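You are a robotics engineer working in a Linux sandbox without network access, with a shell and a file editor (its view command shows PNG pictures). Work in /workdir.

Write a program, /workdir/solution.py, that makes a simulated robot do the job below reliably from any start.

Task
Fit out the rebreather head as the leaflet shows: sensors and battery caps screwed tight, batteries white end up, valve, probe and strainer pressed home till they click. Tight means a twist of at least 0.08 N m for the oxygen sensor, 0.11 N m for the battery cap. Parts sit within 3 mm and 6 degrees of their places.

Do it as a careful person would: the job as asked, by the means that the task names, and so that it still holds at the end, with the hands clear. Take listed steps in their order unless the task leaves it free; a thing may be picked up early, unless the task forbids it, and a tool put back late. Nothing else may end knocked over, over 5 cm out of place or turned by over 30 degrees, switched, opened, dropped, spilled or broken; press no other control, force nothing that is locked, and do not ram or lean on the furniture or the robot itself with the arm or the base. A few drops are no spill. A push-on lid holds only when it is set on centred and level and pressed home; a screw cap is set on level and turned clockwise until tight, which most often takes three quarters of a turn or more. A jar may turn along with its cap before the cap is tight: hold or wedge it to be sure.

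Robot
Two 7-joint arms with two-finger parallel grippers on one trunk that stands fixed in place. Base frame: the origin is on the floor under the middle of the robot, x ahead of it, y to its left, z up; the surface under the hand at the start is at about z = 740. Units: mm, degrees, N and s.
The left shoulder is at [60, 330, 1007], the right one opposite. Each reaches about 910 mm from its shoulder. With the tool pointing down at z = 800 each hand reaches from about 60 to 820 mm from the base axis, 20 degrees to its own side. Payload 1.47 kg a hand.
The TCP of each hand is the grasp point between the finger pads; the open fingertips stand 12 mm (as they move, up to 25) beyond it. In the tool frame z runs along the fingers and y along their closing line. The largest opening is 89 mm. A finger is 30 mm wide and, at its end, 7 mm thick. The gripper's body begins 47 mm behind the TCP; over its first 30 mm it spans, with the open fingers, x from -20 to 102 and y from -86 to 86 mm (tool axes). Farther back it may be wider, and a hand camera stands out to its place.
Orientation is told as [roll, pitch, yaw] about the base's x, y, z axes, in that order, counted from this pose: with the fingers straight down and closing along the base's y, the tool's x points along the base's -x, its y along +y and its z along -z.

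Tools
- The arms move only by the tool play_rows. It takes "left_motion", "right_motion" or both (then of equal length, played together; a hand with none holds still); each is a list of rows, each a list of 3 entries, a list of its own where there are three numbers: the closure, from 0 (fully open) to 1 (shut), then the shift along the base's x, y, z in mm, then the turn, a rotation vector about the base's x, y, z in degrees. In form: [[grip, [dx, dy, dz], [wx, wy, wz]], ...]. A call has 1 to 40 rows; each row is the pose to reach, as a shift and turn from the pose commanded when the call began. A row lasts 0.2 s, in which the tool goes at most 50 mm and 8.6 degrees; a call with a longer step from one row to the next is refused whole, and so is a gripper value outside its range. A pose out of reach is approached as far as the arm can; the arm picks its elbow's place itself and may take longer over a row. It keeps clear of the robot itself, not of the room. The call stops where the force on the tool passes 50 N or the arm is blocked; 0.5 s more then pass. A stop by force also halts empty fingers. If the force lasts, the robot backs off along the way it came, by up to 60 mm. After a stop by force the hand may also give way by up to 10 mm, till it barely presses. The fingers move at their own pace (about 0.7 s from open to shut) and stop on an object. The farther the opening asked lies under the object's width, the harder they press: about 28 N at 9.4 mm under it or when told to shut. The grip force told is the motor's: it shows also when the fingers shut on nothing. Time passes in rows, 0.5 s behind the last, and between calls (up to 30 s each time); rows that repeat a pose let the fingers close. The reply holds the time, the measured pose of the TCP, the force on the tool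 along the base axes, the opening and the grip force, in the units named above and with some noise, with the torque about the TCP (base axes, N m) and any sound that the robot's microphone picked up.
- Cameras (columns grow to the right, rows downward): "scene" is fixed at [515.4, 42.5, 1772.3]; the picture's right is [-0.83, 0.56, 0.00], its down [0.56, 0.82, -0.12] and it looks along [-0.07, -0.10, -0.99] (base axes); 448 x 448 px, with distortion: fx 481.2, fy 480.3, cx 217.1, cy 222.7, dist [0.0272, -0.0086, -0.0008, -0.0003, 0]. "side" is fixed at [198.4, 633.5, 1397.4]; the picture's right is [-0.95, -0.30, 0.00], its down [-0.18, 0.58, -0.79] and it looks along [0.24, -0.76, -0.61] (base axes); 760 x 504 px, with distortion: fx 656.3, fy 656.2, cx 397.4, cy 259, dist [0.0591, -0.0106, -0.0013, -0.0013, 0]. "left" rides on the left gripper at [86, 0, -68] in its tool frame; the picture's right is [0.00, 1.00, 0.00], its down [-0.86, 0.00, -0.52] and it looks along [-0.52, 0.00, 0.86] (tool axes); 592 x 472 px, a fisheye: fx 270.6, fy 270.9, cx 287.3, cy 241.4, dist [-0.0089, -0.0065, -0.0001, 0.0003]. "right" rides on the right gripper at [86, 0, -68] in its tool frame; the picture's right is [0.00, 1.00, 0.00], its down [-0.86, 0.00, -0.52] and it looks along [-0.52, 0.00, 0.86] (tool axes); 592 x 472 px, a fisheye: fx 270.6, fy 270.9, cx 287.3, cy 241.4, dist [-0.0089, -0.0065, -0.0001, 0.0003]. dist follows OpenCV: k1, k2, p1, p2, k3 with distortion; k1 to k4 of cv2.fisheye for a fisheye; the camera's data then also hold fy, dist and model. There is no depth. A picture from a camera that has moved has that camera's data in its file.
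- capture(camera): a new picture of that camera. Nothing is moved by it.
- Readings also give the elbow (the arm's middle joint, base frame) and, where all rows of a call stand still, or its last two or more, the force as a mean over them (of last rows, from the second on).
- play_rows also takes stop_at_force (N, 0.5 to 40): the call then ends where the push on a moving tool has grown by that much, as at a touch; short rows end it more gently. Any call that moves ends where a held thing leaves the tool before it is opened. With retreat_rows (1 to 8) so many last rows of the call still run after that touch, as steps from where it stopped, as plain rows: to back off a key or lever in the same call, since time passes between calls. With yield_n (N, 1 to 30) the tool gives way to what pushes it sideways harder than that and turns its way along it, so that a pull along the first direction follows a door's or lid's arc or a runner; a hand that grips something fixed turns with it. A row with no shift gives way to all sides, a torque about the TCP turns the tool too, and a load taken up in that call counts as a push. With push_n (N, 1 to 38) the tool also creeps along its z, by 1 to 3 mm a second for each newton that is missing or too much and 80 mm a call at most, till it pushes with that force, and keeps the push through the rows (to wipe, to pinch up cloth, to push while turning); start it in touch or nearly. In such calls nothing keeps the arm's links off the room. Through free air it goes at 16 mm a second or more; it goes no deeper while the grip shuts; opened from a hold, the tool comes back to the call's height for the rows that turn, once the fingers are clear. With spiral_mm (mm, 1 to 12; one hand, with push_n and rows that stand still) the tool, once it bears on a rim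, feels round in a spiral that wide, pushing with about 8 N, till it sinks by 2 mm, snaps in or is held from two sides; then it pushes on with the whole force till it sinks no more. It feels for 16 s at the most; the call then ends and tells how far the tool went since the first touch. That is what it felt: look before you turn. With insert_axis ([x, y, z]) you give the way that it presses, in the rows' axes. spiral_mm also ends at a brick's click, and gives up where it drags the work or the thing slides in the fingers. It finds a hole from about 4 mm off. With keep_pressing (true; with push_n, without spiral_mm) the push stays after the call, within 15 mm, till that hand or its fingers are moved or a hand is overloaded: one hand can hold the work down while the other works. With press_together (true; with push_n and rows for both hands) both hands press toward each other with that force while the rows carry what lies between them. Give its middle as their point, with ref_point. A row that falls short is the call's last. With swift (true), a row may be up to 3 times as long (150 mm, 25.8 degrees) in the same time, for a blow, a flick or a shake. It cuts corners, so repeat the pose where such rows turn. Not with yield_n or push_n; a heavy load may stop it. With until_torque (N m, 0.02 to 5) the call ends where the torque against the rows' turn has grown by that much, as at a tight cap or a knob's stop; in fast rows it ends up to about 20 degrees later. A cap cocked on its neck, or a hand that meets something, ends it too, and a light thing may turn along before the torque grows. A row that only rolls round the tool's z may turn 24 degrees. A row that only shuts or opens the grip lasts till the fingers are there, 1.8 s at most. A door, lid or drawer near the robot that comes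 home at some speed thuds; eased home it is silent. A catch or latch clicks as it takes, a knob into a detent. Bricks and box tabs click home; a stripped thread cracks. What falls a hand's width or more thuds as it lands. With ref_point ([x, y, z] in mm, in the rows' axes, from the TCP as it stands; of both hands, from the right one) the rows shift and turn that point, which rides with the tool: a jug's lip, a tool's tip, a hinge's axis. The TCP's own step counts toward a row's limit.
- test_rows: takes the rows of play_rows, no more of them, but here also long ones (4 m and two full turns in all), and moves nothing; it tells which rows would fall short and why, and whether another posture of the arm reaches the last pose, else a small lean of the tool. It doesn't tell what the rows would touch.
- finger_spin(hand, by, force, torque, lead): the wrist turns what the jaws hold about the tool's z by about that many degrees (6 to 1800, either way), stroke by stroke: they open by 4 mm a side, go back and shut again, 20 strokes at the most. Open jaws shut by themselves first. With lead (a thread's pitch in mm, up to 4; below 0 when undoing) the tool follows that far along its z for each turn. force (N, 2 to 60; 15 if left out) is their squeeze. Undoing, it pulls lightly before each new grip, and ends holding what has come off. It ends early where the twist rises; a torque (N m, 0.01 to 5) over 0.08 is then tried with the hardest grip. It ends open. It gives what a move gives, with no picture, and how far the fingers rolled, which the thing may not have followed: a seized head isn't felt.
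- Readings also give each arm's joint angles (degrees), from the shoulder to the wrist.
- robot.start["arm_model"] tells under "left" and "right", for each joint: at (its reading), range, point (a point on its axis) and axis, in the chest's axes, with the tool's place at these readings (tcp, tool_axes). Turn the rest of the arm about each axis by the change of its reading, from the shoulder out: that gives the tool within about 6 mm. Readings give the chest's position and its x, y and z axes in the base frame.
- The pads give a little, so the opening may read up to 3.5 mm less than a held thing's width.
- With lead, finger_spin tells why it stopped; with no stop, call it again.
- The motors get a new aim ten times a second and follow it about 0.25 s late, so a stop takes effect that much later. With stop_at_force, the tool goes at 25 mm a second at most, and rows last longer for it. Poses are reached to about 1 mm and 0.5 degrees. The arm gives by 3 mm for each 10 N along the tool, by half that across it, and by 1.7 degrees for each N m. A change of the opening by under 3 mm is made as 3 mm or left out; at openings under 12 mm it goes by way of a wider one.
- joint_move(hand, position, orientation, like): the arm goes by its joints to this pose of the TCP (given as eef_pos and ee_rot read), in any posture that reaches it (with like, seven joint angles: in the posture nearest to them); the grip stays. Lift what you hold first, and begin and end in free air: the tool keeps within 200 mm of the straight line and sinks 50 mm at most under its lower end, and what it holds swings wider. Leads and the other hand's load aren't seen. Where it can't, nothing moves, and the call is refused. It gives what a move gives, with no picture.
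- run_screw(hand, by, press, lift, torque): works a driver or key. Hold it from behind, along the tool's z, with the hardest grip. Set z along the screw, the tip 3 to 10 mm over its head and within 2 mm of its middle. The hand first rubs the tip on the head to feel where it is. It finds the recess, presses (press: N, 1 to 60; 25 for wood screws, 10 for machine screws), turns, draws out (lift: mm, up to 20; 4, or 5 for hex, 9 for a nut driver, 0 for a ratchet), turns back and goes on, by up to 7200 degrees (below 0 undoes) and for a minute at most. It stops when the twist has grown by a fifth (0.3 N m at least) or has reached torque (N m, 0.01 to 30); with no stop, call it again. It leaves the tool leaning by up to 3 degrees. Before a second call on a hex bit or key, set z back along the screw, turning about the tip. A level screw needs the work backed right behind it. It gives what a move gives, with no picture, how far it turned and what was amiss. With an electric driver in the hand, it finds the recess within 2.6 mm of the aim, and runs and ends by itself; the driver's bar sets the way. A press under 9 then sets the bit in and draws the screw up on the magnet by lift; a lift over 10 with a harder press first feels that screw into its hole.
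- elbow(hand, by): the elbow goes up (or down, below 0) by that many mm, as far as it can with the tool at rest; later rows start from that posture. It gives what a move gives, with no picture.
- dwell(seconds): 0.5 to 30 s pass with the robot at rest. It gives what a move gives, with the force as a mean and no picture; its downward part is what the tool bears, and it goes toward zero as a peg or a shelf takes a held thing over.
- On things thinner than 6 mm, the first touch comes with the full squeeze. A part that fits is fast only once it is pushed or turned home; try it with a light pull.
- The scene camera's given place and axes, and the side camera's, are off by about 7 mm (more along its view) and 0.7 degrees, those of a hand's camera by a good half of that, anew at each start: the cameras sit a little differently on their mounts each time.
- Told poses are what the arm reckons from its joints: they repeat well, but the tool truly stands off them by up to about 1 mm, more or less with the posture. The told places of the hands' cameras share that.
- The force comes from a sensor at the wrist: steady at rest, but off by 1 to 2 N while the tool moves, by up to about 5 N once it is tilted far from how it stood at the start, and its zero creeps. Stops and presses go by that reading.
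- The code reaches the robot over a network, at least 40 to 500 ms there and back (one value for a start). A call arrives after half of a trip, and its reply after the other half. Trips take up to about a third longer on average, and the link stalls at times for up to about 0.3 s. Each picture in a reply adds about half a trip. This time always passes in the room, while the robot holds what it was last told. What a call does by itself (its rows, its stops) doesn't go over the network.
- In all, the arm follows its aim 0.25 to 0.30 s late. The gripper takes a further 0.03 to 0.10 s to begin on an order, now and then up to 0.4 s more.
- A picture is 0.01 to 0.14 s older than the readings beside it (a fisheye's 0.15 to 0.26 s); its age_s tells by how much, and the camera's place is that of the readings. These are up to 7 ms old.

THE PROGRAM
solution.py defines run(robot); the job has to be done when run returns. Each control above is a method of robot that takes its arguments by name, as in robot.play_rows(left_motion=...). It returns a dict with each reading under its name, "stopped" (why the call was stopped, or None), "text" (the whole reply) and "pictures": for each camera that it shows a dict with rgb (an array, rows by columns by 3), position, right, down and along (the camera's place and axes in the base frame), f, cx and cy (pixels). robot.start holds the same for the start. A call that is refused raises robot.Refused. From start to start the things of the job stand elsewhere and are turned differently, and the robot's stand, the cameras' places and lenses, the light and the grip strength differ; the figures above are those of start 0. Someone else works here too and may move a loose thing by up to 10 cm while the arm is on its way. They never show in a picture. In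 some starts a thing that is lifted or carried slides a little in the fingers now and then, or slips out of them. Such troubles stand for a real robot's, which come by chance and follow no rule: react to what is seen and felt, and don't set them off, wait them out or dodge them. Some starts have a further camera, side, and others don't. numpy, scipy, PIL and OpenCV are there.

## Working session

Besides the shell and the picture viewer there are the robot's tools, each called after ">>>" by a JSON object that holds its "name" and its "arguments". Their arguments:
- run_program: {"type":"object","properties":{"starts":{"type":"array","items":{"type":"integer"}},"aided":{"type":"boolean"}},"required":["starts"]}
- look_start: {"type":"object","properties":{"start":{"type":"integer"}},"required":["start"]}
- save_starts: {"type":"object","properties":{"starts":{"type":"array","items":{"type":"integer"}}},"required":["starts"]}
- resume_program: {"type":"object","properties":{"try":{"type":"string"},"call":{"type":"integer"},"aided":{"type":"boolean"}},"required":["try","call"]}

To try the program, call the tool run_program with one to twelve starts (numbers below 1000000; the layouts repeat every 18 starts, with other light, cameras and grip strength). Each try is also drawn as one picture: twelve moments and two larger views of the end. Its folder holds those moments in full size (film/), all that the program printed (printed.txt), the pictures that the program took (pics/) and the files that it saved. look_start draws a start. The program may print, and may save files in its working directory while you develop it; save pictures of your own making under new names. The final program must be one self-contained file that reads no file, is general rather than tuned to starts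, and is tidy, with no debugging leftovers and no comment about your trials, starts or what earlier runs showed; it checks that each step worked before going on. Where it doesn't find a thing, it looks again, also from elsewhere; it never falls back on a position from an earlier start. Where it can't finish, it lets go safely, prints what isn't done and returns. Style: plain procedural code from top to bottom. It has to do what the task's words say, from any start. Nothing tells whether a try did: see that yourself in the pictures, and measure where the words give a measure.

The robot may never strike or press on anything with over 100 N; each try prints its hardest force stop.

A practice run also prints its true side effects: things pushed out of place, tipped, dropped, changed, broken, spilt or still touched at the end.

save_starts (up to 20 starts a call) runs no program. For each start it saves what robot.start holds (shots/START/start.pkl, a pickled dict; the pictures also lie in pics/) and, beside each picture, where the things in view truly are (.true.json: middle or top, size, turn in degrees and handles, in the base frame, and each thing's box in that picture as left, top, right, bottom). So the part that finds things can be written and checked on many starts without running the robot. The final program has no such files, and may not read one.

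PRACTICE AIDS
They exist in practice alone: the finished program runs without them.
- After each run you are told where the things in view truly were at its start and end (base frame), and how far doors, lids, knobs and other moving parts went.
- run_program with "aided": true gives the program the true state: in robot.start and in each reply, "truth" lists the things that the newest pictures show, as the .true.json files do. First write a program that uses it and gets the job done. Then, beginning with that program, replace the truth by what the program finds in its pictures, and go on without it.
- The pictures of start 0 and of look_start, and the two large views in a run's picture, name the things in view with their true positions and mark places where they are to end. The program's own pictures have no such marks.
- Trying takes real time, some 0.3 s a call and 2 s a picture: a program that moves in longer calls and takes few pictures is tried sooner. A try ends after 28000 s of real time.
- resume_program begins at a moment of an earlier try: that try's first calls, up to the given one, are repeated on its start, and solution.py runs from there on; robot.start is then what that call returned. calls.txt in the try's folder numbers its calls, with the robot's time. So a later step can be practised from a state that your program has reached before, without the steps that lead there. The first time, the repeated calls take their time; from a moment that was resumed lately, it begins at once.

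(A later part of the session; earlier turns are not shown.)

```bash
cd /workdir && cat src/g_parts.py src/h_plan.py
```

```text
# Finding the parts


def colour_scores(views, kind, positions, axes):
    """For many poses of a part: the share of its outside that has the right colour, and how much that covers."""
    points, normals, areas, colours = skin(kind)
    points, normals = placed(points, positions, axes), normals @ np.swapaxes(axes, -1, -2)
    groups = (colours[:, None] == np.unique(colours)).astype(float)
    areas = areas / np.sqrt(groups @ (areas @ groups)) * np.where(np.isin(colours, ("white", "steel")), 0.3, 1)
    shown, matched = 0, 0
    for view in views:
        weights = np.maximum(dot(normals, unit(view["eye"] - points))[..., 0], 0) * areas
        shown += weights.sum(axis=1)
        matched += np.sum(weights * colour_match(view, colours, np.swapaxes(project(view, points), 0, 1)).T, axis=1)
    return matched / shown, (matched - 0.45 * shown) / (0.55 * len(views) * areas.sum() / 4)


def fit(part, views, bodies, reaches=(5, 4, 3, 2, 2), leeway=(20, 20, 20, 30, 30, 30), basis=np.eye(3), pivot=None):
    """Fits a part's pose to its edges. Leeway is the expected error in mm and degrees along basis."""
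    part, moved, leeway = dict(part), np.zeros(6), np.array(leeway, float)
    centre = middle(part) if pivot is None else pivot
    for reach in reaches:
        pieces = [outline_errors(view, part, bodies, reach) for view in views]
        points, errors, slopes, found = (np.concatenate(column) for column in zip(*pieces))
        weight = trust(errors, found, reach)
        rows = np.hstack([slopes @ basis, np.radians(np.cross(points - centre, slopes)) @ basis]) * weight[:, None]
        change = solve([rows, np.diag(1 / leeway)], [errors * weight, -moved / leeway])
        moved += change
        rotation, shift = turn(basis @ change[3:]), basis @ change[:3]
        part["position"] = centre + shift + rotation @ (part["position"] - centre)
        part["axes"], centre = rotation @ part["axes"], centre + shift
    part["edges"] = agreement(errors, found)
    part["colour"] = colour_scores(views, part["kind"], part["position"][None], part["axes"][None])[0][0]
    return part


def merit(part):
    return part["colour"] + part["edges"]


def behind_leaflet(eye, points):
    spot = world["leaflet"]
    eye, points = ((p - spot[:3]) @ turn(spot[3] * UP) @ frame(LEAFLET_SLOPE, AHEAD) for p in (eye, points))
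    crossing = eye + (points - eye) * (eye[0] / (eye[0] - points[:, :1]))
    return (points[:, 0] > -4) & (abs(crossing[:, 1]) < LEAFLET_HALF + 4) & (crossing[:, 2] < LEAFLET_LENGTH + 4)


def best_views(views, point, bodies, count):
    """The nearest views that show the space around a point."""
    around = point + np.vstack([np.zeros(3), 14 * heading(spread(0, 360, 60))]) + 8 * UP
    around = around[distance_to(bodies, around) > 0]
    wide = point + 36 * heading(spread(0, 360, 45))
    good = []
    for view in views:
        if visible(view, wide).all() and not behind_leaflet(view["eye"], point[None] + 0 * UP).any():
            if visible(view, around, bodies).sum() > 0.7 * len(around):
                good.append(view)
    return sorted(good, key=lambda view: length(view["eye"] - point))[:count]


def work_space():
    """A grid of points over the part of the table where things can lie."""
    points = standing(grid(marks(-250, 330, 5), marks(-480, 480, 5), [5, 15, 28, 44]), world["board"])
    points[:, 2] += ground(points) - TABLE_Z
    local = (points - world["leaflet"][:3]) @ turn(world["leaflet"][3] * UP)
    in_leaflet = (abs(local[:, 1]) < LEAFLET_HALF + 4) & (local @ np.cross(LEFT, LEAFLET_SLOPE) > -4)
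    return points[~in_leaflet]


def unexplained(view, bodies):
    """Which pixels of a view show neither its own hand nor one of some solids."""
    mask = np.zeros(view["image"].shape[:2], np.float32)
    cv2.circle(mask, (round(view["cx"]), round(view["cy"])), round(view["f"] * 1.03), 1, -1)
    shapes = [placed(box_shell(low, high, 50), *view["tool"]) for low, high in list(zip(*hand_boxes(view["width"])))[:9]]
    shapes += [placed(cylinder_shell(*section[:3]), position, axes) for stack, position, axes in bodies for section in stack]
    for points in shapes:
        cv2.fillConvexPoly(mask, cv2.convexHull(project(view, points).round().astype(np.int32)), 0)
    return cv2.erode(mask, np.ones((3, 3)))


def seeds(views, colour, points, bodies):
    """Points that several views agree to have a colour, the surest and nearest to the board first."""
    votes, counts = 0, 0
    for view in views:
        mask = unexplained(view, bodies)
        both = sample(np.dstack([cv2.blur(colour_map(view, colour) * mask / 64, (5, 5)), mask]), project(view, points))
        votes, counts = votes + both[:, 0], counts + both[:, 1]
    agreed = votes / (counts + 1.5)
    points, agreed = points[agreed > 0.2], agreed[agreed > 0.2]
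    beyond = length(np.maximum(abs(points - world["board"][:3])[:, :2] - BOARD_HALF, 0))
    points, found = points[np.argsort(beyond / 300 - agreed)], []
    while len(points) and len(found) < 14:
        found.append(points[0])
        points = points[length(points[:, :2] - points[0, :2]) > 28]
    return found


def rough_poses(views, kind, seed):
    """Poses of a part resting near a seed, for several ways of lying or standing, that explain the colours."""
    random, level = np.random.default_rng(0), KEY_COLOURS[kind][1]
    if kind == "bar":
        axes = turn((world["head"][3] + np.arange(-90, 90, 15))[:, None] * UP)
    else:
        leaning = [heading(spread(0, 360, 45)) + slope * UP for slope in (-0.55, 0.55)]
        axes = frame(np.vstack([UP, -UP, heading(spread(0, 360, 22.5)), *leaning]), [0.6, 0.7, 0.4])
    keys = np.tile(seed, (len(axes), 1))
    for shift, lean, tries, keep in ((10, 0, 32, 12), (7, 10, 32, 9), (4, 10, 32, 7), (2.5, 6, 24, 6), (1.5, 3, 24, 5)):
        noise = (random.normal(size=(2, len(axes), tries, 3)) * (np.arange(tries) > 0)[:, None]).reshape(2, -1, 3)
        axes = turn(lean * noise[0] * ([0, 0, 1] if kind == "bar" else 1)) @ np.repeat(axes, tries, axis=0)
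        keys = np.repeat(keys, tries, axis=0) + shift * noise[1] * [1, 1, 0]
        points = placed(skin(kind)[0], keys - level * axes[..., 2], axes)
        keys[:, 2] -= (points[..., 2] - ground(points)).min(axis=1) - 11 * (kind == "bar")
        tilts = angle(axes[..., 2], UP)
        scores = colour_scores(views, kind, keys - level * axes[..., 2], axes)[1]
        scores -= 0.003 * abs((tilts + 45) % 90 - 45) + 0.1 * (tilts > 135)
        tops = tries * np.arange(len(scores) // tries) + scores.reshape(-1, tries).argmax(axis=1)
        best = []
        for i in tops[np.argsort(-scores[tops])]:
            if len(best) < keep and all(angle(axes[i, :, 2], axes[j, :, 2]) > 30 or kind == "bar" for j in best):
                best.append(i)
        keys, axes, scores = keys[best], axes[best], scores[best]
    good = scores > max(-0.12, scores[0] - 0.4)
    return [dict(kind=kind, position=k - level * a[:, 2], axes=a) for k, a in zip(keys[good], axes[good])]


def best_fit(guesses, views, bodies):
    """The best of some guesses at a part after fitting; it may leave its resting pose if that fits better."""
    fits = [fit(part, views, bodies, (4, 3, 2), (4, 4, 2, 3, 3, 10)) for part in guesses]
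    fits = sorted(fits, key=lambda part: merit(part) - 0.08 * (part["axes"][2, 2] < -0.7), reverse=True)[:2]
    fits += [fit(part, views, bodies, (5, 3, 2, 2)) for part in fits]
    return max(fits, key=lambda part: merit(part) - 0.08 * (part["axes"][2, 2] < -0.7), default=None)


def plausible(part):
    return part is not None and part["edges"] > 0.42 and part["colour"] > 0.42 and merit(part) > 1.1


def missing(kind):
    """How many parts of a kind are neither in place nor in a hand."""
    open_places = [place for place in PLACES if PLACES[place][0] == kind and place not in world["fitted"]]
    return len(open_places) - sum(part["kind"] == kind for part in world["held"].values())


def select(candidates):
    """The best candidates that don't overlap, no more of a kind than are missing."""
    chosen = []
    for part in sorted(candidates, key=merit, reverse=True):
        wanted = sum(p["kind"] == part["kind"] for p in chosen) < missing(part["kind"])
        if wanted and distance_to(solids(chosen, head=False), middle(part)) > 4:
            chosen.append(part)
    return chosen


def find_parts(views, colour, points, others):
    """The loose parts that a colour gives away. They are sought on the head last."""
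    kinds = [kind for kind in KEY_COLOURS if KEY_COLOURS[kind][0] == colour and missing(kind) > 0]
    found, bodies, count = [], solids(others), sum(map(missing, kinds))
    for on_head in (False, True):
        for seed in seeds(views, colour, points, solids(others, head=not on_head)) if len(select(found)) < count else ():
            sure = [part for part in select(found) if merit(part) > 1.5]
            near = best_views(views, seed, bodies, 4)
            if len(sure) < count and len(near) > 1 and distance_to(solids(sure, head=False), seed) > 8:
                fits = [best_fit(rough_poses(near[:3], kind, seed), near, bodies) for kind in kinds]
                found += [part for part in fits if plausible(part) and distance_to(bodies, middle(part)) > 4]
    return select(found)


def find_loose_parts(views):
    world["loose"], points = [], work_space()
    for colour in dict.fromkeys(colour for colour, _ in KEY_COLOURS.values()):
        world["loose"] += find_parts(views, colour, points, world["loose"] + fitted_parts())
# Choosing holds and poses. A hold is a part's pose in the tool frame, with its width and a cost.


def axial_hold(kind, pitch, level, over, cost):
    """The part lies between the pads, its top pitched from the palm toward the camera.

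    The point of its axis that is at a level over its foot lies so far behind the fingertips.
    """
    axes, span = turn(-pitch * LEFT) @ TOOL_DOWN, GRIPS[kind][2]
    position = (fingertip(span) - over) * UP - level * axes[:, 2]
    return dict(kind=kind, position=position, axes=axes, width=span, cost=cost)


def top_holds(kind, pitches=(0, 10, -10, 20, -20, 30, -30)):
    _, top, _, depth = GRIPS[kind]
    holds = [axial_hold(kind, pitch, top - depth, 0, abs(pitch) / 10) for pitch in pitches]
    if kind == "bar":
        holds = [dict(hold, axes=hold["axes"] @ turn(spin * UP)) for hold in holds for spin in (90, -90)]
    return holds


def side_holds(kind, levels, pitches):
    holds, deepest = [], min(GRIPS[kind][2] / 2 - 2.5, 10)
    for level, pitch, over in itertools.product(levels, pitches, marks(0, deepest, 2.5)):
        bite = over + 10 * abs(np.cos(np.radians(pitch)))
        if bite > 4:
            cost = abs(level - np.mean(GRIPS[kind][:2])) / 10 + abs(pitch - 90) / 40 + max(7 - bite, 0) / 2 + (deepest - over) / 20
            holds += [axial_hold(kind, sign * pitch, level, over, cost + 0.3 * (sign > 0)) for sign in (-1, 1)]
    return holds


def carrying_holds(kind):
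    """Any hold that will do to take a part to another spot, also by its stub or from end to end."""
    holds = top_holds(kind)
    for pitch, over in itertools.product((-90, 90), (4, 6)) if kind in STUBS else ():
        holds.append(dict(axial_hold(kind, pitch, STUBS[kind][0], over, 5 - over / 5), width=STUBS[kind][1]))
    if kind != "bar":
        holds += side_holds(kind, np.linspace(*GRIPS[kind][:2], 5), (50, 60, 70, 80, 90, 105, 120))
    for sign, over in itertools.product((-1, 1), (3, 5, 7)) if kind != "bar" and height(kind) < 70 else ():
        position = (fingertip(height(kind)) - over) * UP - sign * height(kind) / 2 * LEFT
        holds.append(dict(kind=kind, position=position, axes=frame(sign * LEFT, -UP), width=height(kind), cost=4 - over / 5))
    return holds


def tool_pose(part, hold, spin=0.0):
    """Where the tool is when it has a part in a hold, for one or many spins about the part's axis."""
    axes = part["axes"] if part["kind"] == "bar" else frame(part["axes"][:, 2], UP + 0.001 * AHEAD)
    axes = axes @ turn(np.multiply.outer(spin, UP)) @ hold["axes"].T
    return part["position"] - axes @ hold["position"], axes


def backed_off(pose, distance):
    return pose[0] - distance * pose[1][..., 2], pose[1]


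def taking_pose(given, taken, spin):
    """The pose, in the giver's tool frame, in which the other hand takes a part over; None if there is no room."""
    pose = tool_pose(dict(given, kind="bar", axes=frame(given["axes"][:, 2], LEFT)), taken, spin)
    giver, openings = hand_shell(given["width"]), taken["width"] + np.array([0, TAKING_GAP])
    return pose if all(clearance(giver, [pose, backed_off(pose, 25)], opening) > 1.8 for opening in openings) else None


def deepest_taking(given, taken, spin):
    """The hold by the top that is as deep as the giver's fingers allow, and the pose for it."""
    for short in marks(0, 6, 1):
        hold = dict(taken, position=taken["position"] - short * taken["axes"][:, 2], cost=short / 2)
        pose = taking_pose(given, hold, spin)
        if pose:
            return hold, pose
    return None, None


def giving_holds(kind, taken):
    """The side holds that leave room for the other hand at the part's top."""
    low, top, _, depth = GRIPS[kind]
    levels = [level for level in top - depth - np.array([0, 9, 15, 18, 21, 24, 30]) if level > low - 7]
    holds = side_holds(kind, levels, (80, 90, 100, 112, 125, 140))
    return [hold for hold in holds if taking_pose(hold, taken, 0) or taking_pose(hold, taken, 180)]


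def arm_cost(hand, positions, axes):
    """How awkward poses are for an arm; inf where it can't reach them."""
    stretch, twist, bend = arm_strain(hand, positions, axes)
    lean = angle(axes[..., 2], -UP)
    cost = np.maximum(stretch - 615, 0) / 12 + np.maximum(240 - stretch, 0) / 20 + np.maximum(abs(twist) - 110, 0) / 30
    cost = cost + abs(twist) / 400 + (lean / 30) ** 2 + np.maximum(45 - bend, 0) / 10
    for failed_hand, position, failed_axes in world["failed"]:
        same = (length(positions - position) < 25) & (length(axes - failed_axes).max(axis=-1) < 0.35)
        cost = cost + 3 * same * (failed_hand == hand)
    return np.where((stretch > 649) | (abs(twist) > 165) | (bend < 25) | (lean > 75), np.inf, cost)


def cheapest(hand, part, holds, points, gaps, rise=None):
    """The cheapest way to have a part in one of some holds, with room for the hand among points.

    The hand comes along its own axis or, with a rise, from so much higher. Returns the cost, the
    hold, the tool's pose and the gap by which the fingers are open.
    """
    best = (np.inf, None, None, None)
    if not holds:
        return best
    spins = np.zeros(1) if part["kind"] == "bar" else np.arange(0, 360, 10)
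    positions, axes = (np.concatenate(column) for column in zip(*[tool_pose(part, hold, spins) for hold in holds]))
    holds = [hold for hold in holds for _ in spins]
    starts = positions + rise * UP if rise else backed_off((positions, axes), APPROACH)[0]
    costs = np.maximum(arm_cost(hand, positions, axes), arm_cost(hand, starts, axes)) + [hold["cost"] for hold in holds]
    tips = np.array([[(x, y * (h["width"] / 2 + 10), fingertip(h["width"])) for x in (-15, 15) for y in (-1, 1)] for h in holds])
    tips = positions[:, None] + tips @ np.swapaxes(axes, 1, 2)
    costs[(tips[..., 2] - ground(tips)).min(axis=1) < 1] = np.inf
    for i in np.argsort(costs)[:400]:
        if costs[i] >= best[0]:
            break
        poses = [(positions[i] + share * (starts[i] - positions[i]), axes[i]) for share in (0, 0.4, 0.8)]
        shut = clearance(points, poses[:1], holds[i]["width"]) + 1
        for gap in gaps if shut > 1.5 else ():
            room = min(shut, clearance(points, poses, holds[i]["width"] + gap))
            cost = costs[i] + max(4.5 - room, 0) * 1.5 + (gaps[0] - gap) / 4
            if room > 1.5 and cost < best[0]:
                best = (cost, holds[i], poses[0], gap)
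            if room > 4.5:
                break
    return best


def best_grasp(hand, part, holds):
    return cheapest(hand, part, holds, obstacles(middle(part), part), (16, 12, 8))


def best_placing(hand, place, hold):
    rim, seat = PLACES[place][2:4]
    part = at_place(place, seat + 4)
    return cheapest(hand, part, [hold], obstacles(middle(part)), (RELEASE_GAP,), rim - seat + 4)


def plan(place):
    """The cheapest way to bring a part to a place: cost, part, first hand, its holds, and the hold handed over to."""
    kind, options = PLACES[place][0], []
    parts = [part for part in world["loose"] if part["kind"] == kind]
    for hand in HANDS:
        holds = [dict(hold, cost=best_placing(hand, place, hold)[0]) for hold in top_holds(kind)]
        holds = sorted([hold for hold in holds if hold["cost"] < np.inf], key=lambda hold: hold["cost"])
        options += [(best_grasp(hand, part, holds)[0], part, hand, holds, None) for part in parts]
        for taken in holds[:1] if kind != "bar" else ():
            given, giver = giving_holds(kind, taken), other(hand)
            options += [(best_grasp(giver, part, given)[0] + taken["cost"] + 3, part, giver, given, taken) for part in parts]
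    return min(options, key=lambda option: option[0], default=(np.inf,))


def meeting(giver, taken):
    """Poses of the giver and the taker in which they lean toward each other over the board, and the taker's spin."""
    given, options = world["held"][giver], []
    top = given["position"] + given["axes"][:, 2] * height(given["kind"])
    for spin in (0, 180):
        hold, pose = deepest_taking(given, taken, spin)
        stances = itertools.product(marks(-180, 180, 45), (-30, -15, 0, 15, 30), (-15, 0, 15))
        for y, yaw, lean in stances if hold else ():
            pair = frame(UP + pose[1][:, 2], UP - pose[1][:, 2])
            axes = turn(yaw * UP) @ turn(lean * AHEAD) @ frame(-UP, -SIDE[giver] * LEFT) @ pair.T
            origin = standing([-30, y, flight_level() + 55 - TABLE_Z], world["board"]) - axes @ top
            giving, taking = (origin, axes), (origin + axes @ pose[0], axes @ pose[1])
            cost = arm_cost(giver, *giving) + arm_cost(other(giver), *taking) + hold["cost"]
            options.append((cost + abs(yaw) / 60 + 0.5 * (abs(y) < 130), giving, taking, spin))
    cost, *way = min(options, key=lambda option: option[0], default=(np.inf,))
    if cost == np.inf:
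        raise Setback("the hands cannot meet")
    return way


def parking(hand):
    """A pose in which a hand sets its load down on a free spot of the board."""
    hold = world["held"][hand]
    kind, by_top = hold["kind"], hold["axes"][2, 2] < -0.8
    spots = standing(grid(marks(-110, 50, 20), marks(-250, 250, 20), [BOARD_HEIGHT]), world["board"])
    things = obstacles(world["board"][:3], radius=400)
    things = things[things[:, 2] > TABLE_Z + BOARD_HEIGHT + 2][::5, :2]
    room = np.array([length(things - spot[:2]).min() for spot in spots])
    costs = np.maximum(60 - room, 0) / 5 + length((spots - world["shoulder"][hand] * [1, 0.3, 0])[:, :2]) / 150
    options = []
    for i in np.argsort(costs)[:10]:
        points = obstacles(spots[i])
        for degrees in (0,) if by_top else (0, 45, -45, 90, -90, 180):
            axes = turn(world["head"][3] * UP) if by_top else frame(heading(degrees), UP)
            part = dict(kind=kind, position=spots[i] - axes[:, 2] * height(kind) / 2, axes=axes)
            part["position"][2] += spots[i, 2] + 1 - shell(part)[:, 2].min()
            if distance_to(solids([part], head=False), points[points[:, 2] > spots[i, 2] + 2]).min() > 4:
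                cost, _, pose, _ = cheapest(hand, part, [dict(hold, cost=0)], points, (RELEASE_GAP,), 30)
                options.append((cost + costs[i] + abs(degrees) / 180, pose))
    cost, pose = min(options, key=lambda option: option[0], default=(np.inf, None))
    return pose if cost < np.inf else None
```

```bash
cd /workdir && cat src/i_looking.py src/j_tasks.py
```

```text
# Looking about


def eye_pose(hand, eye):
    """A pose in which a hand's camera looks down from a point."""
    axes = outward_pose(hand, eye - 85 * UP, lean=12)[1]
    return eased(hand, eye - axes @ world["mount"][hand][0], axes)


def look_from(eyes):
    """Views from pairs of points, the first for the left hand and the second for the right."""
    views = []
    for pair in eyes:
        travel({hand: eye_pose(hand, eye) for hand, eye in zip(HANDS, pair)})
        views += [look(hand) for hand in HANDS]
    return views


def about_head(spots, level):
    return [[world["head"][:3] + [x, y * SIDE[hand], level] for hand in HANDS] for x, y in spots]


def locate_head():
    """Finds the head from above the middle of the table, and if need be from elsewhere."""
    hand = HANDS[0]
    for x, y in ((620, 185), (700, 150), (540, 300)):
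        views = look_from([[np.array([x, y * SIDE[h], 1080.0]) for h in HANDS]])
        find_disc(views)
        make_way(hand)
        travel({hand: eye_pose(hand, world["head"][:3] + [20, 20, 260])})
        if find_sockets(look(hand)) > 0.5:
            return views
    raise Setback("the head is not to be seen")


def calibrate_hand(hand):
    """Looks at the head from four sides and fits the camera's mounting."""
    make_way(hand)
    set_opening(hand, 50, wait=False)
    centre, views = world["head"][:3] + 180 * UP, []
    for twist in np.array([-135, -45, 45, 135]):
        travel({hand: eased(hand, centre, turn(twist * UP) @ frame(-UP, outward(hand, centre)))})
        views.append(look(hand))
    if calibrate(hand, views) < 0.4:
        raise Setback(f"the {hand} camera could not be calibrated on the head")
    set_opening(hand, FULL_OPENING, wait=False)
    return views


def get_bearings():
    """Finds the head, calibrates both cameras, and finds the board, the leaflet and the parts."""
    views = locate_head()
    world["board"] = world["head"] - np.append(HEAD_ON_BOARD, 0)
    for hand in HANDS:
        views += calibrate_hand(hand)
    travel({HANDS[-1]: rest_pose(HANDS[-1])})
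    views = [aim(view) for view in views] + look_from(about_head(SURVEY, 320))
    for _ in range(2):
        for hand in HANDS:
            set_gain(hand, [view for view in views if view["hand"] == hand])
        for view in views:
            view["maps"].clear()
        find_board(views[-6:])
    find_leaflet(views[-6:])
    find_loose_parts(views)


def survey(place):
    """Looks the table over anew: where the head is, whether a place is filled, and where the parts lie."""
    for hand in HANDS:
        set_opening(hand, FULL_OPENING, wait=False)
        travel({hand: rest_pose(hand)})
    views = look_from(about_head(SURVEY, 320))
    world["fitted"].pop(place, None)
    try:
        track_head(views[0])
    except Setback:
        locate_head()
        track_head(look(HANDS[0]))
        views = look_from(about_head(SURVEY, 320))
    if seen_in_place(place, views):
        world["fitted"][place] = PLACES[place][3]
    find_loose_parts(views)
    if place not in world["fitted"] and not any(part["kind"] == PLACES[place][0] for part in world["loose"]):
        find_loose_parts(views + look_from(about_head(SECOND_SURVEY, 260)))


def seen_in_place(place, views):
    """Whether views show a part in its socket: its outline and colours are there, and not up on the rim."""
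    others = solids([at_place(*item) for item in world["fitted"].items() if item[0] != place])
    leeway = (0.5, 0.5, 0.2, 0.5, 0.5, 0.5)
    on_rim, *inside = (fit(at_place(place, level), views, others, (3, 2, 2), leeway) for level in PLACES[place][2:])
    part = max(inside, key=lambda part: part["edges"])
    points, normals, areas, colours = skin(part["kind"], 4.0)
    areas = areas * (points[:, 2] > 0.6 * height(part["kind"])) * (colours != "dark")
    points, normals = placed(points + 0.6 * normals, part["position"], part["axes"]), normals @ part["axes"].T
    bodies = others + solids([part], head=False)
    matched, shown = 0, 1
    for view in views:
        weights = np.maximum(dot(normals, unit(view["eye"] - points))[:, 0], 0) * areas * visible(view, points, bodies)
        matched, shown = matched + weights @ colour_match(view, colours, project(view, points)), shown + weights.sum()
    lead = part["edges"] - on_rim["edges"]
    return lead > 0 and lead + part["edges"] + 0.5 * matched / shown > 0.8


def open_end_down(cap, views):
    """The cap with its foot at the end whose middle looks darker than its rim."""
    axes, darkness = cap["axes"], []
    spokes = heading(spread(0, 360, 20)) @ axes.T
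    for sign in (-1, 1):
        centre, values = middle(cap) + sign * axes[:, 2] * height("cap") / 2, []
        for view in views:
            if angle(view["eye"] - centre, sign * axes[:, 2]) < 70 and visible(view, centre[None])[0]:
                rim, bore = (colour_at(view, "light", project(view, centre + r * spokes)) for r in (14.4, 6))
                values.append(np.median(rim) - np.median(bore))
        darkness.append(np.mean(values) if values else 0.12)
    if darkness[0] >= darkness[1]:
        return cap
    return dict(cap, position=cap["position"] + axes[:, 2] * height("cap"), axes=axes * [1, -1, -1])


def refine(part, views, bodies):
    """Fits a loose part to close views; one that is nearly upright is taken to stand level if that fits."""
    seen = fit(part, views, bodies, (7, 5, 3, 2, 2))
    if angle(seen["axes"][:, 2], UP) < 10:
        level = dict(seen, position=middle(seen) - UP * height(part["kind"]) / 2, axes=frame(UP, seen["axes"][:, 0]))
        level = fit(level, views, bodies, (2, 2), (5, 5, 5, 0.05, 0.05, 30))
        seen = level if level["edges"] > seen["edges"] - 0.04 else seen
    return seen


def inspect(hand, part, pose):
    """Looks at a part from close by and corrects its pose and those of its neighbours."""
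    kind, stance = part["kind"], backed_off(pose, APPROACH)
    lying_cap = kind == "cap" and part["axes"][2, 2] < 0.7
    views = []
    for roll in (180, 90, 0) if lying_cap else (90, 0):
        axes = turn(-np.sign(arm_strain(hand, *pose)[1]) * roll * UP) @ frame(-UP, stance[1][:, 0])
        travel({hand: hover(hand, *eased(hand, middle(part) + 60 * UP, axes)) if roll else stance})
        views.append(look(hand))
    for near in [p for p in world["loose"] if length(middle(p) - middle(part)) < 90]:
        bodies = solids([p for p in world["loose"] if p is not near] + fitted_parts())
        seen = refine(near, views, bodies)
        if near is part:
            key = part["position"] + part["axes"][:, 2] * KEY_COLOURS[kind][1]
            rival = best_fit(rough_poses(views, kind, key), views, bodies)
            if rival is not None and merit(rival) > merit(seen) + 0.15:
                seen = refine(rival, views, bodies)
        if plausible(seen):
            near.update(seen)
        elif near is part:
            raise Setback(f"the {kind} is not where it was")
    if lying_cap:
        part.update(open_end_down(part, views))


def follow_side_hold(hand, views):
    """Sees from both hands whether a part has slid in a side hold, and corrects the hold if so."""
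    position, axes = tool(hand)
    part = in_base(world["held"][hand], position, axes)
    steady = fit(part, views, (), (5, 3, 2, 2), (0.2, 0.3, 0.2, 0.3, 0.3, 0.3), axes)
    slid = fit(part, views, (), (14, 9, 5, 3, 2, 2), (8, 0.5, 8, 1, 15, 1), axes)
    far = length(middle(slid) - middle(part)) > 3 or angle(slid["axes"][:, 2], part["axes"][:, 2]) > 5
    if far and slid["edges"] > steady["edges"] + 0.08:
        world["held"][hand] = in_frame(slid, position, axes)


def follow_top_hold(view):
    """Corrects the hold on an upright part. One view shows how it has slid along its axis and tipped between the pads."""
    hand, (position, axes) = view["hand"], view["tool"]
    part = in_base(world["held"][hand], position, axes)
    leeway = (0.01, 0.3, 8, 0.3, 3 if height(part["kind"]) > 40 else 0.3, 0.1)
    basis, pads = frame(-part["axes"][:, 2], axes[:, 0]), position + 17 * axes[:, 2]
    near, far = (fit(part, [view], (), reaches, leeway, basis, pads) for reaches in ((5, 3, 2, 2), (16, 9, 5, 3, 2, 2)))
    seen = far if far["edges"] > near["edges"] + 0.05 else near
    if seen["edges"] < 0.3:
        raise Setback(f"the {part['kind']} is not seen in the {hand} hand")
    world["held"][hand] = in_frame(seen, position, axes)
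# The job


def make_way(hand):
    """Takes the other hand out of this one's way."""
    if not arrived(other(hand), rest_pose(other(hand))):
        travel({other(hand): rest_pose(other(hand))})


def close_on(hand, hold, pose):
    """Feels its way to a pose and shuts the fingers on a part."""
    start = tool(hand)
    stopped = move(hand, *pose, step=5, rest=1, stop_at_force=5)
    if not (stopped and length(tool(hand)[0] - pose[0]) > 2.5):
        opening = width(hand)
        set_opening(hand, 0)
        if -4.2 < width(hand) - hold["width"] < 2.5:
            world["held"][hand] = in_frame(in_base(hold, *pose), *tool(hand))
            world["held"][hand]["position"][1] = hold["position"][1]
            return
        set_opening(hand, opening)
    world["failed"].append((hand, *pose))
    move(hand, *start)
    raise Setback(f"the {hand} hand missed the {hold['kind']}")


def release(hand, gap=RELEASE_GAP):
    set_opening(hand, world["held"].pop(hand)["width"] + gap)


def pick(hand, part, holds):
    """Takes a part up, unless a close look shows that none of the holds will do."""
    make_way(hand)
    _, hold, pose, gap = best_grasp(hand, part, holds)
    set_opening(hand, hold["width"] + gap, wait=False)
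    inspect(hand, part, pose)
    _, hold, pose, gap = best_grasp(hand, part, holds)
    if hold is None:
        return False
    set_opening(hand, hold["width"] + gap, wait=False)
    travel({hand: backed_off(pose, APPROACH)})
    close_on(hand, hold, pose)
    world["loose"] = [p for p in world["loose"] if p is not part]
    lift = UP if part["axes"][2, 2] > 0.7 else -pose[1][:, 2]
    shift_by(hand, 25 * lift, step=12)
    return True


def hand_over(giver, taken):
    """Passes a part from a side hold to the other hand, which takes it by the top."""
    taker = other(giver)
    giving, taking, spin = meeting(giver, taken)
    set_opening(taker, taken["width"] + TAKING_GAP, wait=False)
    travel({giver: giving})
    travel({taker: backed_off(taking, APPROACH + 15)})
    follow_side_hold(giver, [look(hand) for hand in HANDS])
    hold, pose = deepest_taking(world["held"][giver], taken, spin)
    if hold is None:
        raise Setback(f"the {taken['kind']} lies badly in the {giver} hand")
    position, axes = tool(giver)
    taking = position + axes @ pose[0], axes @ pose[1]
    move(taker, *backed_off(taking, 30))
    close_on(taker, hold, taking)
    release(giver, TAKING_GAP)
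    move(giver, *backed_off(tool(giver), 60))
    return taker


def put_down(hand):
    """Sets a held part down on a free spot."""
    make_way(hand)
    pose = parking(hand)
    if pose is None:
        raise Setback("there is no free spot")
    travel({hand: (pose[0] + 25 * UP, pose[1])})
    move(hand, pose[0] - 8 * UP, step=4, stop_at_force=3)
    world["loose"].append(in_base(world["held"][hand], *tool(hand)))
    release(hand)
    move(hand, *backed_off(tool(hand), APPROACH))


def rearrange(kind):
    """Takes a part that cannot be had as it lies, or else its neighbour, to a free spot."""
    wanted = [part for part in world["loose"] if part["kind"] == kind]
    if not wanted:
        raise Setback(f"no {kind} is to be seen")
    gaps = [min(distance_to(solids([part], head=False), middle(w)) for w in wanted) for part in world["loose"]]
    for part in [world["loose"][i] for i in np.argsort(gaps) if gaps[i] < 55]:
        holds = carrying_holds(part["kind"])
        cost, hand = min((best_grasp(hand, part, holds)[0], hand) for hand in HANDS)
        if cost < np.inf:
            return pick(hand, part, holds) and put_down(hand)
    raise Setback(f"the {kind} is out of reach")


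def fetch(place):
    """Brings a part for a place into a hand that can set it in; returns that hand."""
    for _ in range(5):
        cost, *way = plan(place)
        if cost == np.inf:
            rearrange(PLACES[place][0])
            continue
        part, hand, holds, taken = way
        if pick(hand, part, holds):
            return hand_over(hand, taken) if taken else hand
    raise Setback(f"no {PLACES[place][0]} can be taken")


def foot_level(hand):
    return in_base(world["held"][hand], *tool(hand))["position"][2] - world["head"][2]


def pose_over(hand, place, level):
    """The pose nearest to the present one that has the held part upright over its place."""
    hold, target, axes = world["held"][hand], at_place(place, level), tool(hand)[1]
    if hold["kind"] == "bar":
        return tool_pose(target, hold)
    axes = turn(swing(axes @ hold["axes"][:, 2], UP)) @ axes
    return target["position"] - axes @ hold["position"], axes


def line_up(hand, place):
    """Looks at the head and at the held part, and brings the part just over its socket."""
    for level in (PLACES[place][2] + 14, PLACES[place][2] + 5):
        view = look(hand)
        track_head(view)
        follow_top_hold(view)
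        move(hand, *pose_over(hand, place, level), step=12, rest=3)


def feel_for_hole(hand, place):
    """From a touch on the rim, searches for the hole; or, if the touch came at the wrong height, corrects the hold."""
    hold, excess = world["held"][hand], foot_level(hand) - PLACES[place][2]
    if abs(excess) < 2.7:
        zero = load(hand)
        stay(hand, 2, push_n=8, spiral_mm=3, insert_axis=[0, 0, -1])
        shift_by(hand, ARM_GIVE * (load(hand) - zero) * UP, rest=2)
    elif abs(excess) < 8:
        sight = hold["position"] - world["mount"][hand][0]
        hold["position"] = hold["position"] - excess * sight / (sight @ hold["axes"][:, 2])


def set_in(hand, place):
    """Lowers the held part into its socket and pushes it to its seat."""
    kind, _, rim, seat, _ = PLACES[place]
    make_way(hand)
    cost, _, pose, _ = best_placing(hand, place, dict(world["held"][hand], cost=0))
    if cost == np.inf:
        raise Setback(f"the {kind} cannot be set in as it is held")
    travel({hand: hover(hand, pose[0] + (rim - seat + 25) * UP, pose[1])})
    inside = rim - min(0.5 * (rim - seat), 4)
    for _ in range(4):
        line_up(hand, place)
        spot, axes = pose_over(hand, place, seat - 8)
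        move(hand, spot, axes, step=2.5, stop_at_force=4)
        if foot_level(hand) > seat + 2:
            press(hand, spot, 10 if kind in PRESSES else 5, foot_level(hand) - seat)
        if foot_level(hand) > inside:
            feel_for_hole(hand, place)
        if seat - 4 < foot_level(hand) < inside:
            if not clicked() and (kind in PRESSES or foot_level(hand) > seat + 2):
                press(hand, spot, 24 if kind in PRESSES else 8, foot_level(hand) - seat + 3)
            if foot_level(hand) < seat + (8 if kind in PRESSES else 4):
                world["fitted"][place] = seat
                return
        shift_by(hand, (rim + 20 - foot_level(hand)) * UP, step=12, rest=3)
    raise Setback(f"the {kind} did not go into its socket")


def let_go(hand):
    release(hand)
    shift_by(hand, 30 * UP, step=15, rest=3)


def upright_holds(kind):
    """Holds along a part's axis; one that leans a little reaches farther."""
    return [dict(hold, cost=10 * hold["cost"]) for hold in top_holds(kind, (0, 1, -1, 2, -2))]


def screw_tight(hand, place):
    """Takes a part that is set in along its axis and turns it until it is tight."""
    kind, home = PLACES[place][0], PLACES[place][4]
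    part = at_place(place, world["fitted"][place])
    options = {h: cheapest(h, part, upright_holds(kind), obstacles(middle(part), part), (12,), 10) for h in HANDS}
    hand = min(HANDS, key=lambda h: options[h][0] - 2 * (h == hand))
    cost, hold, pose, gap = options[hand]
    if cost == np.inf:
        raise Setback(f"no hand reaches the {kind} from above")
    make_way(hand)
    set_opening(hand, hold["width"] + gap, wait=False)
    travel({hand: eased(hand, *backed_off(pose, 30), limit=648)})
    track_head(look(hand))
    position = pose[0] + at_place(place, world["fitted"][place])["position"] - part["position"]
    if move(hand, position, pose[1], step=5, rest=1, stop_at_force=5):
        shift_by(hand, 30 * UP)
        raise Setback(f"the {kind} is not where it was set in")
    for _ in range(4):
        reply = send("finger_spin", hand=hand, by=1800, torque=TORQUES[kind], lead=THREAD_LEAD)
        if reply["stopped"]:
            break
    set_opening(hand, hold["width"] + gap, wait=False)
    move(hand, *eased(hand, *backed_off(tool(hand), 30), limit=648), step=15, rest=3)
    if "torque asked for" not in (reply["stopped"] or ""):
        raise Setback(f"the {kind} did not come tight")
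    world["fitted"][place] = home
    return hand


def press_home(hand, place):
    """Presses a part that is set in with the tips of the shut fingers until it clicks."""
    kind = PLACES[place][0]
    part = at_place(place, PLACES[place][4])
    pushers = [axial_hold(kind, pitch, height(kind), 0, abs(pitch) / 5) for pitch in (0, 5, -5, 10, -10)]
    pushers = [dict(p, width=0, position=p["position"] + (fingertip(0) - fingertip(p["width"]) + 8) * UP) for p in pushers]
    options = {h: cheapest(h, part, pushers, obstacles(middle(part)), (0,), 15) for h in HANDS}
    hand = min(HANDS, key=lambda h: options[h][0] - 2 * (h == hand))
    cost, _, pose, _ = options[hand]
    if cost == np.inf:
        raise Setback(f"no hand reaches the {kind} from above")
    make_way(hand)
    travel({hand: (pose[0] + 15 * UP, pose[1])})
    track_head(look(hand))
    set_opening(hand, 0)
    position = pose[0] + at_place(place, PLACES[place][4])["position"] - part["position"]
    move(hand, position + 8 * UP, pose[1])
    move(hand, position - 5 * UP, step=2.5, stop_at_force=3)
    at_its_stop = press(hand, position, 34, 12) > 34 and abs(tool(hand)[0][2] - position[2] + 8) < 1.6
    move(hand, position + 12 * UP, pose[1])
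    set_opening(hand, 50, wait=False)
    move(hand, position + 20 * UP, rest=3)
    if not (clicked() or at_its_stop):
        raise Setback(f"the {kind} did not click")
    return hand


def fill(place):
    """Sets a part into its place unless it is there, makes it fast, and sees that it is right."""
    kind, hand = PLACES[place][0], None
    if place not in world["fitted"]:
        hand = fetch(place)
        set_in(hand, place)
        let_go(hand)
    if kind in TORQUES:
        hand = screw_tight(hand, place)
    if kind in PRESSES and not clicked():
        hand = press_home(hand, place)
    if hand:
        view = look(hand)
        track_head(view)
        if not seen_in_place(place, [view]):
            raise Setback(f"the {kind} is not seen in its place")


def free_hands():
    for hand in list(world["held"]):
        put_down(hand)


def persist(place):
    """Fills a place, with a fresh look at the table after each setback; returns whether it is done."""
    world["sounds"].clear()
    for attempt in range(ATTEMPTS):
        try:
            if attempt:
                free_hands()
                survey(place)
            fill(place)
            return True
        except Setback as setback:
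            print(f"{place}: {setback}")
    return False


def begin(robot):
    start = robot.start
    world.update(robot=robot, reading=start, sounds=[], loose=[], failed=[], fitted={}, held={})
    world.update(grip={}, commanded={}, shoulder={}, mount={}, calibration={}, gain={})
    for hand in HANDS:
        picture, (position, axes) = start["pictures"][hand], tool(hand)
        camera = np.column_stack([picture[name] for name in ("right", "down", "along")])
        world["mount"][hand] = (picture["position"] - position) @ axes, axes.T @ camera
        world["shoulder"][hand] = np.add(start["chest position"], start["arm_model"][hand]["point"][0])
        world["calibration"][hand], world["grip"][hand] = np.zeros(6), 0.0


def run(robot):
    begin(robot)
    to_do = list(PLACES)
    try:
        get_bearings()
        while to_do and persist(to_do[0]):
            done = to_do.pop(0)
            if "pop" in world["sounds"]:
                to_do[:0] = [place for place in PRESSES if place in world["fitted"] and place != done]
        free_hands()
        for hand in HANDS:
            travel({hand: rest_pose(hand)})
    except Setback as setback:
        print(setback)
    print("Not done: " + ", ".join(to_do) if to_do else "The head is fitted out.")
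```

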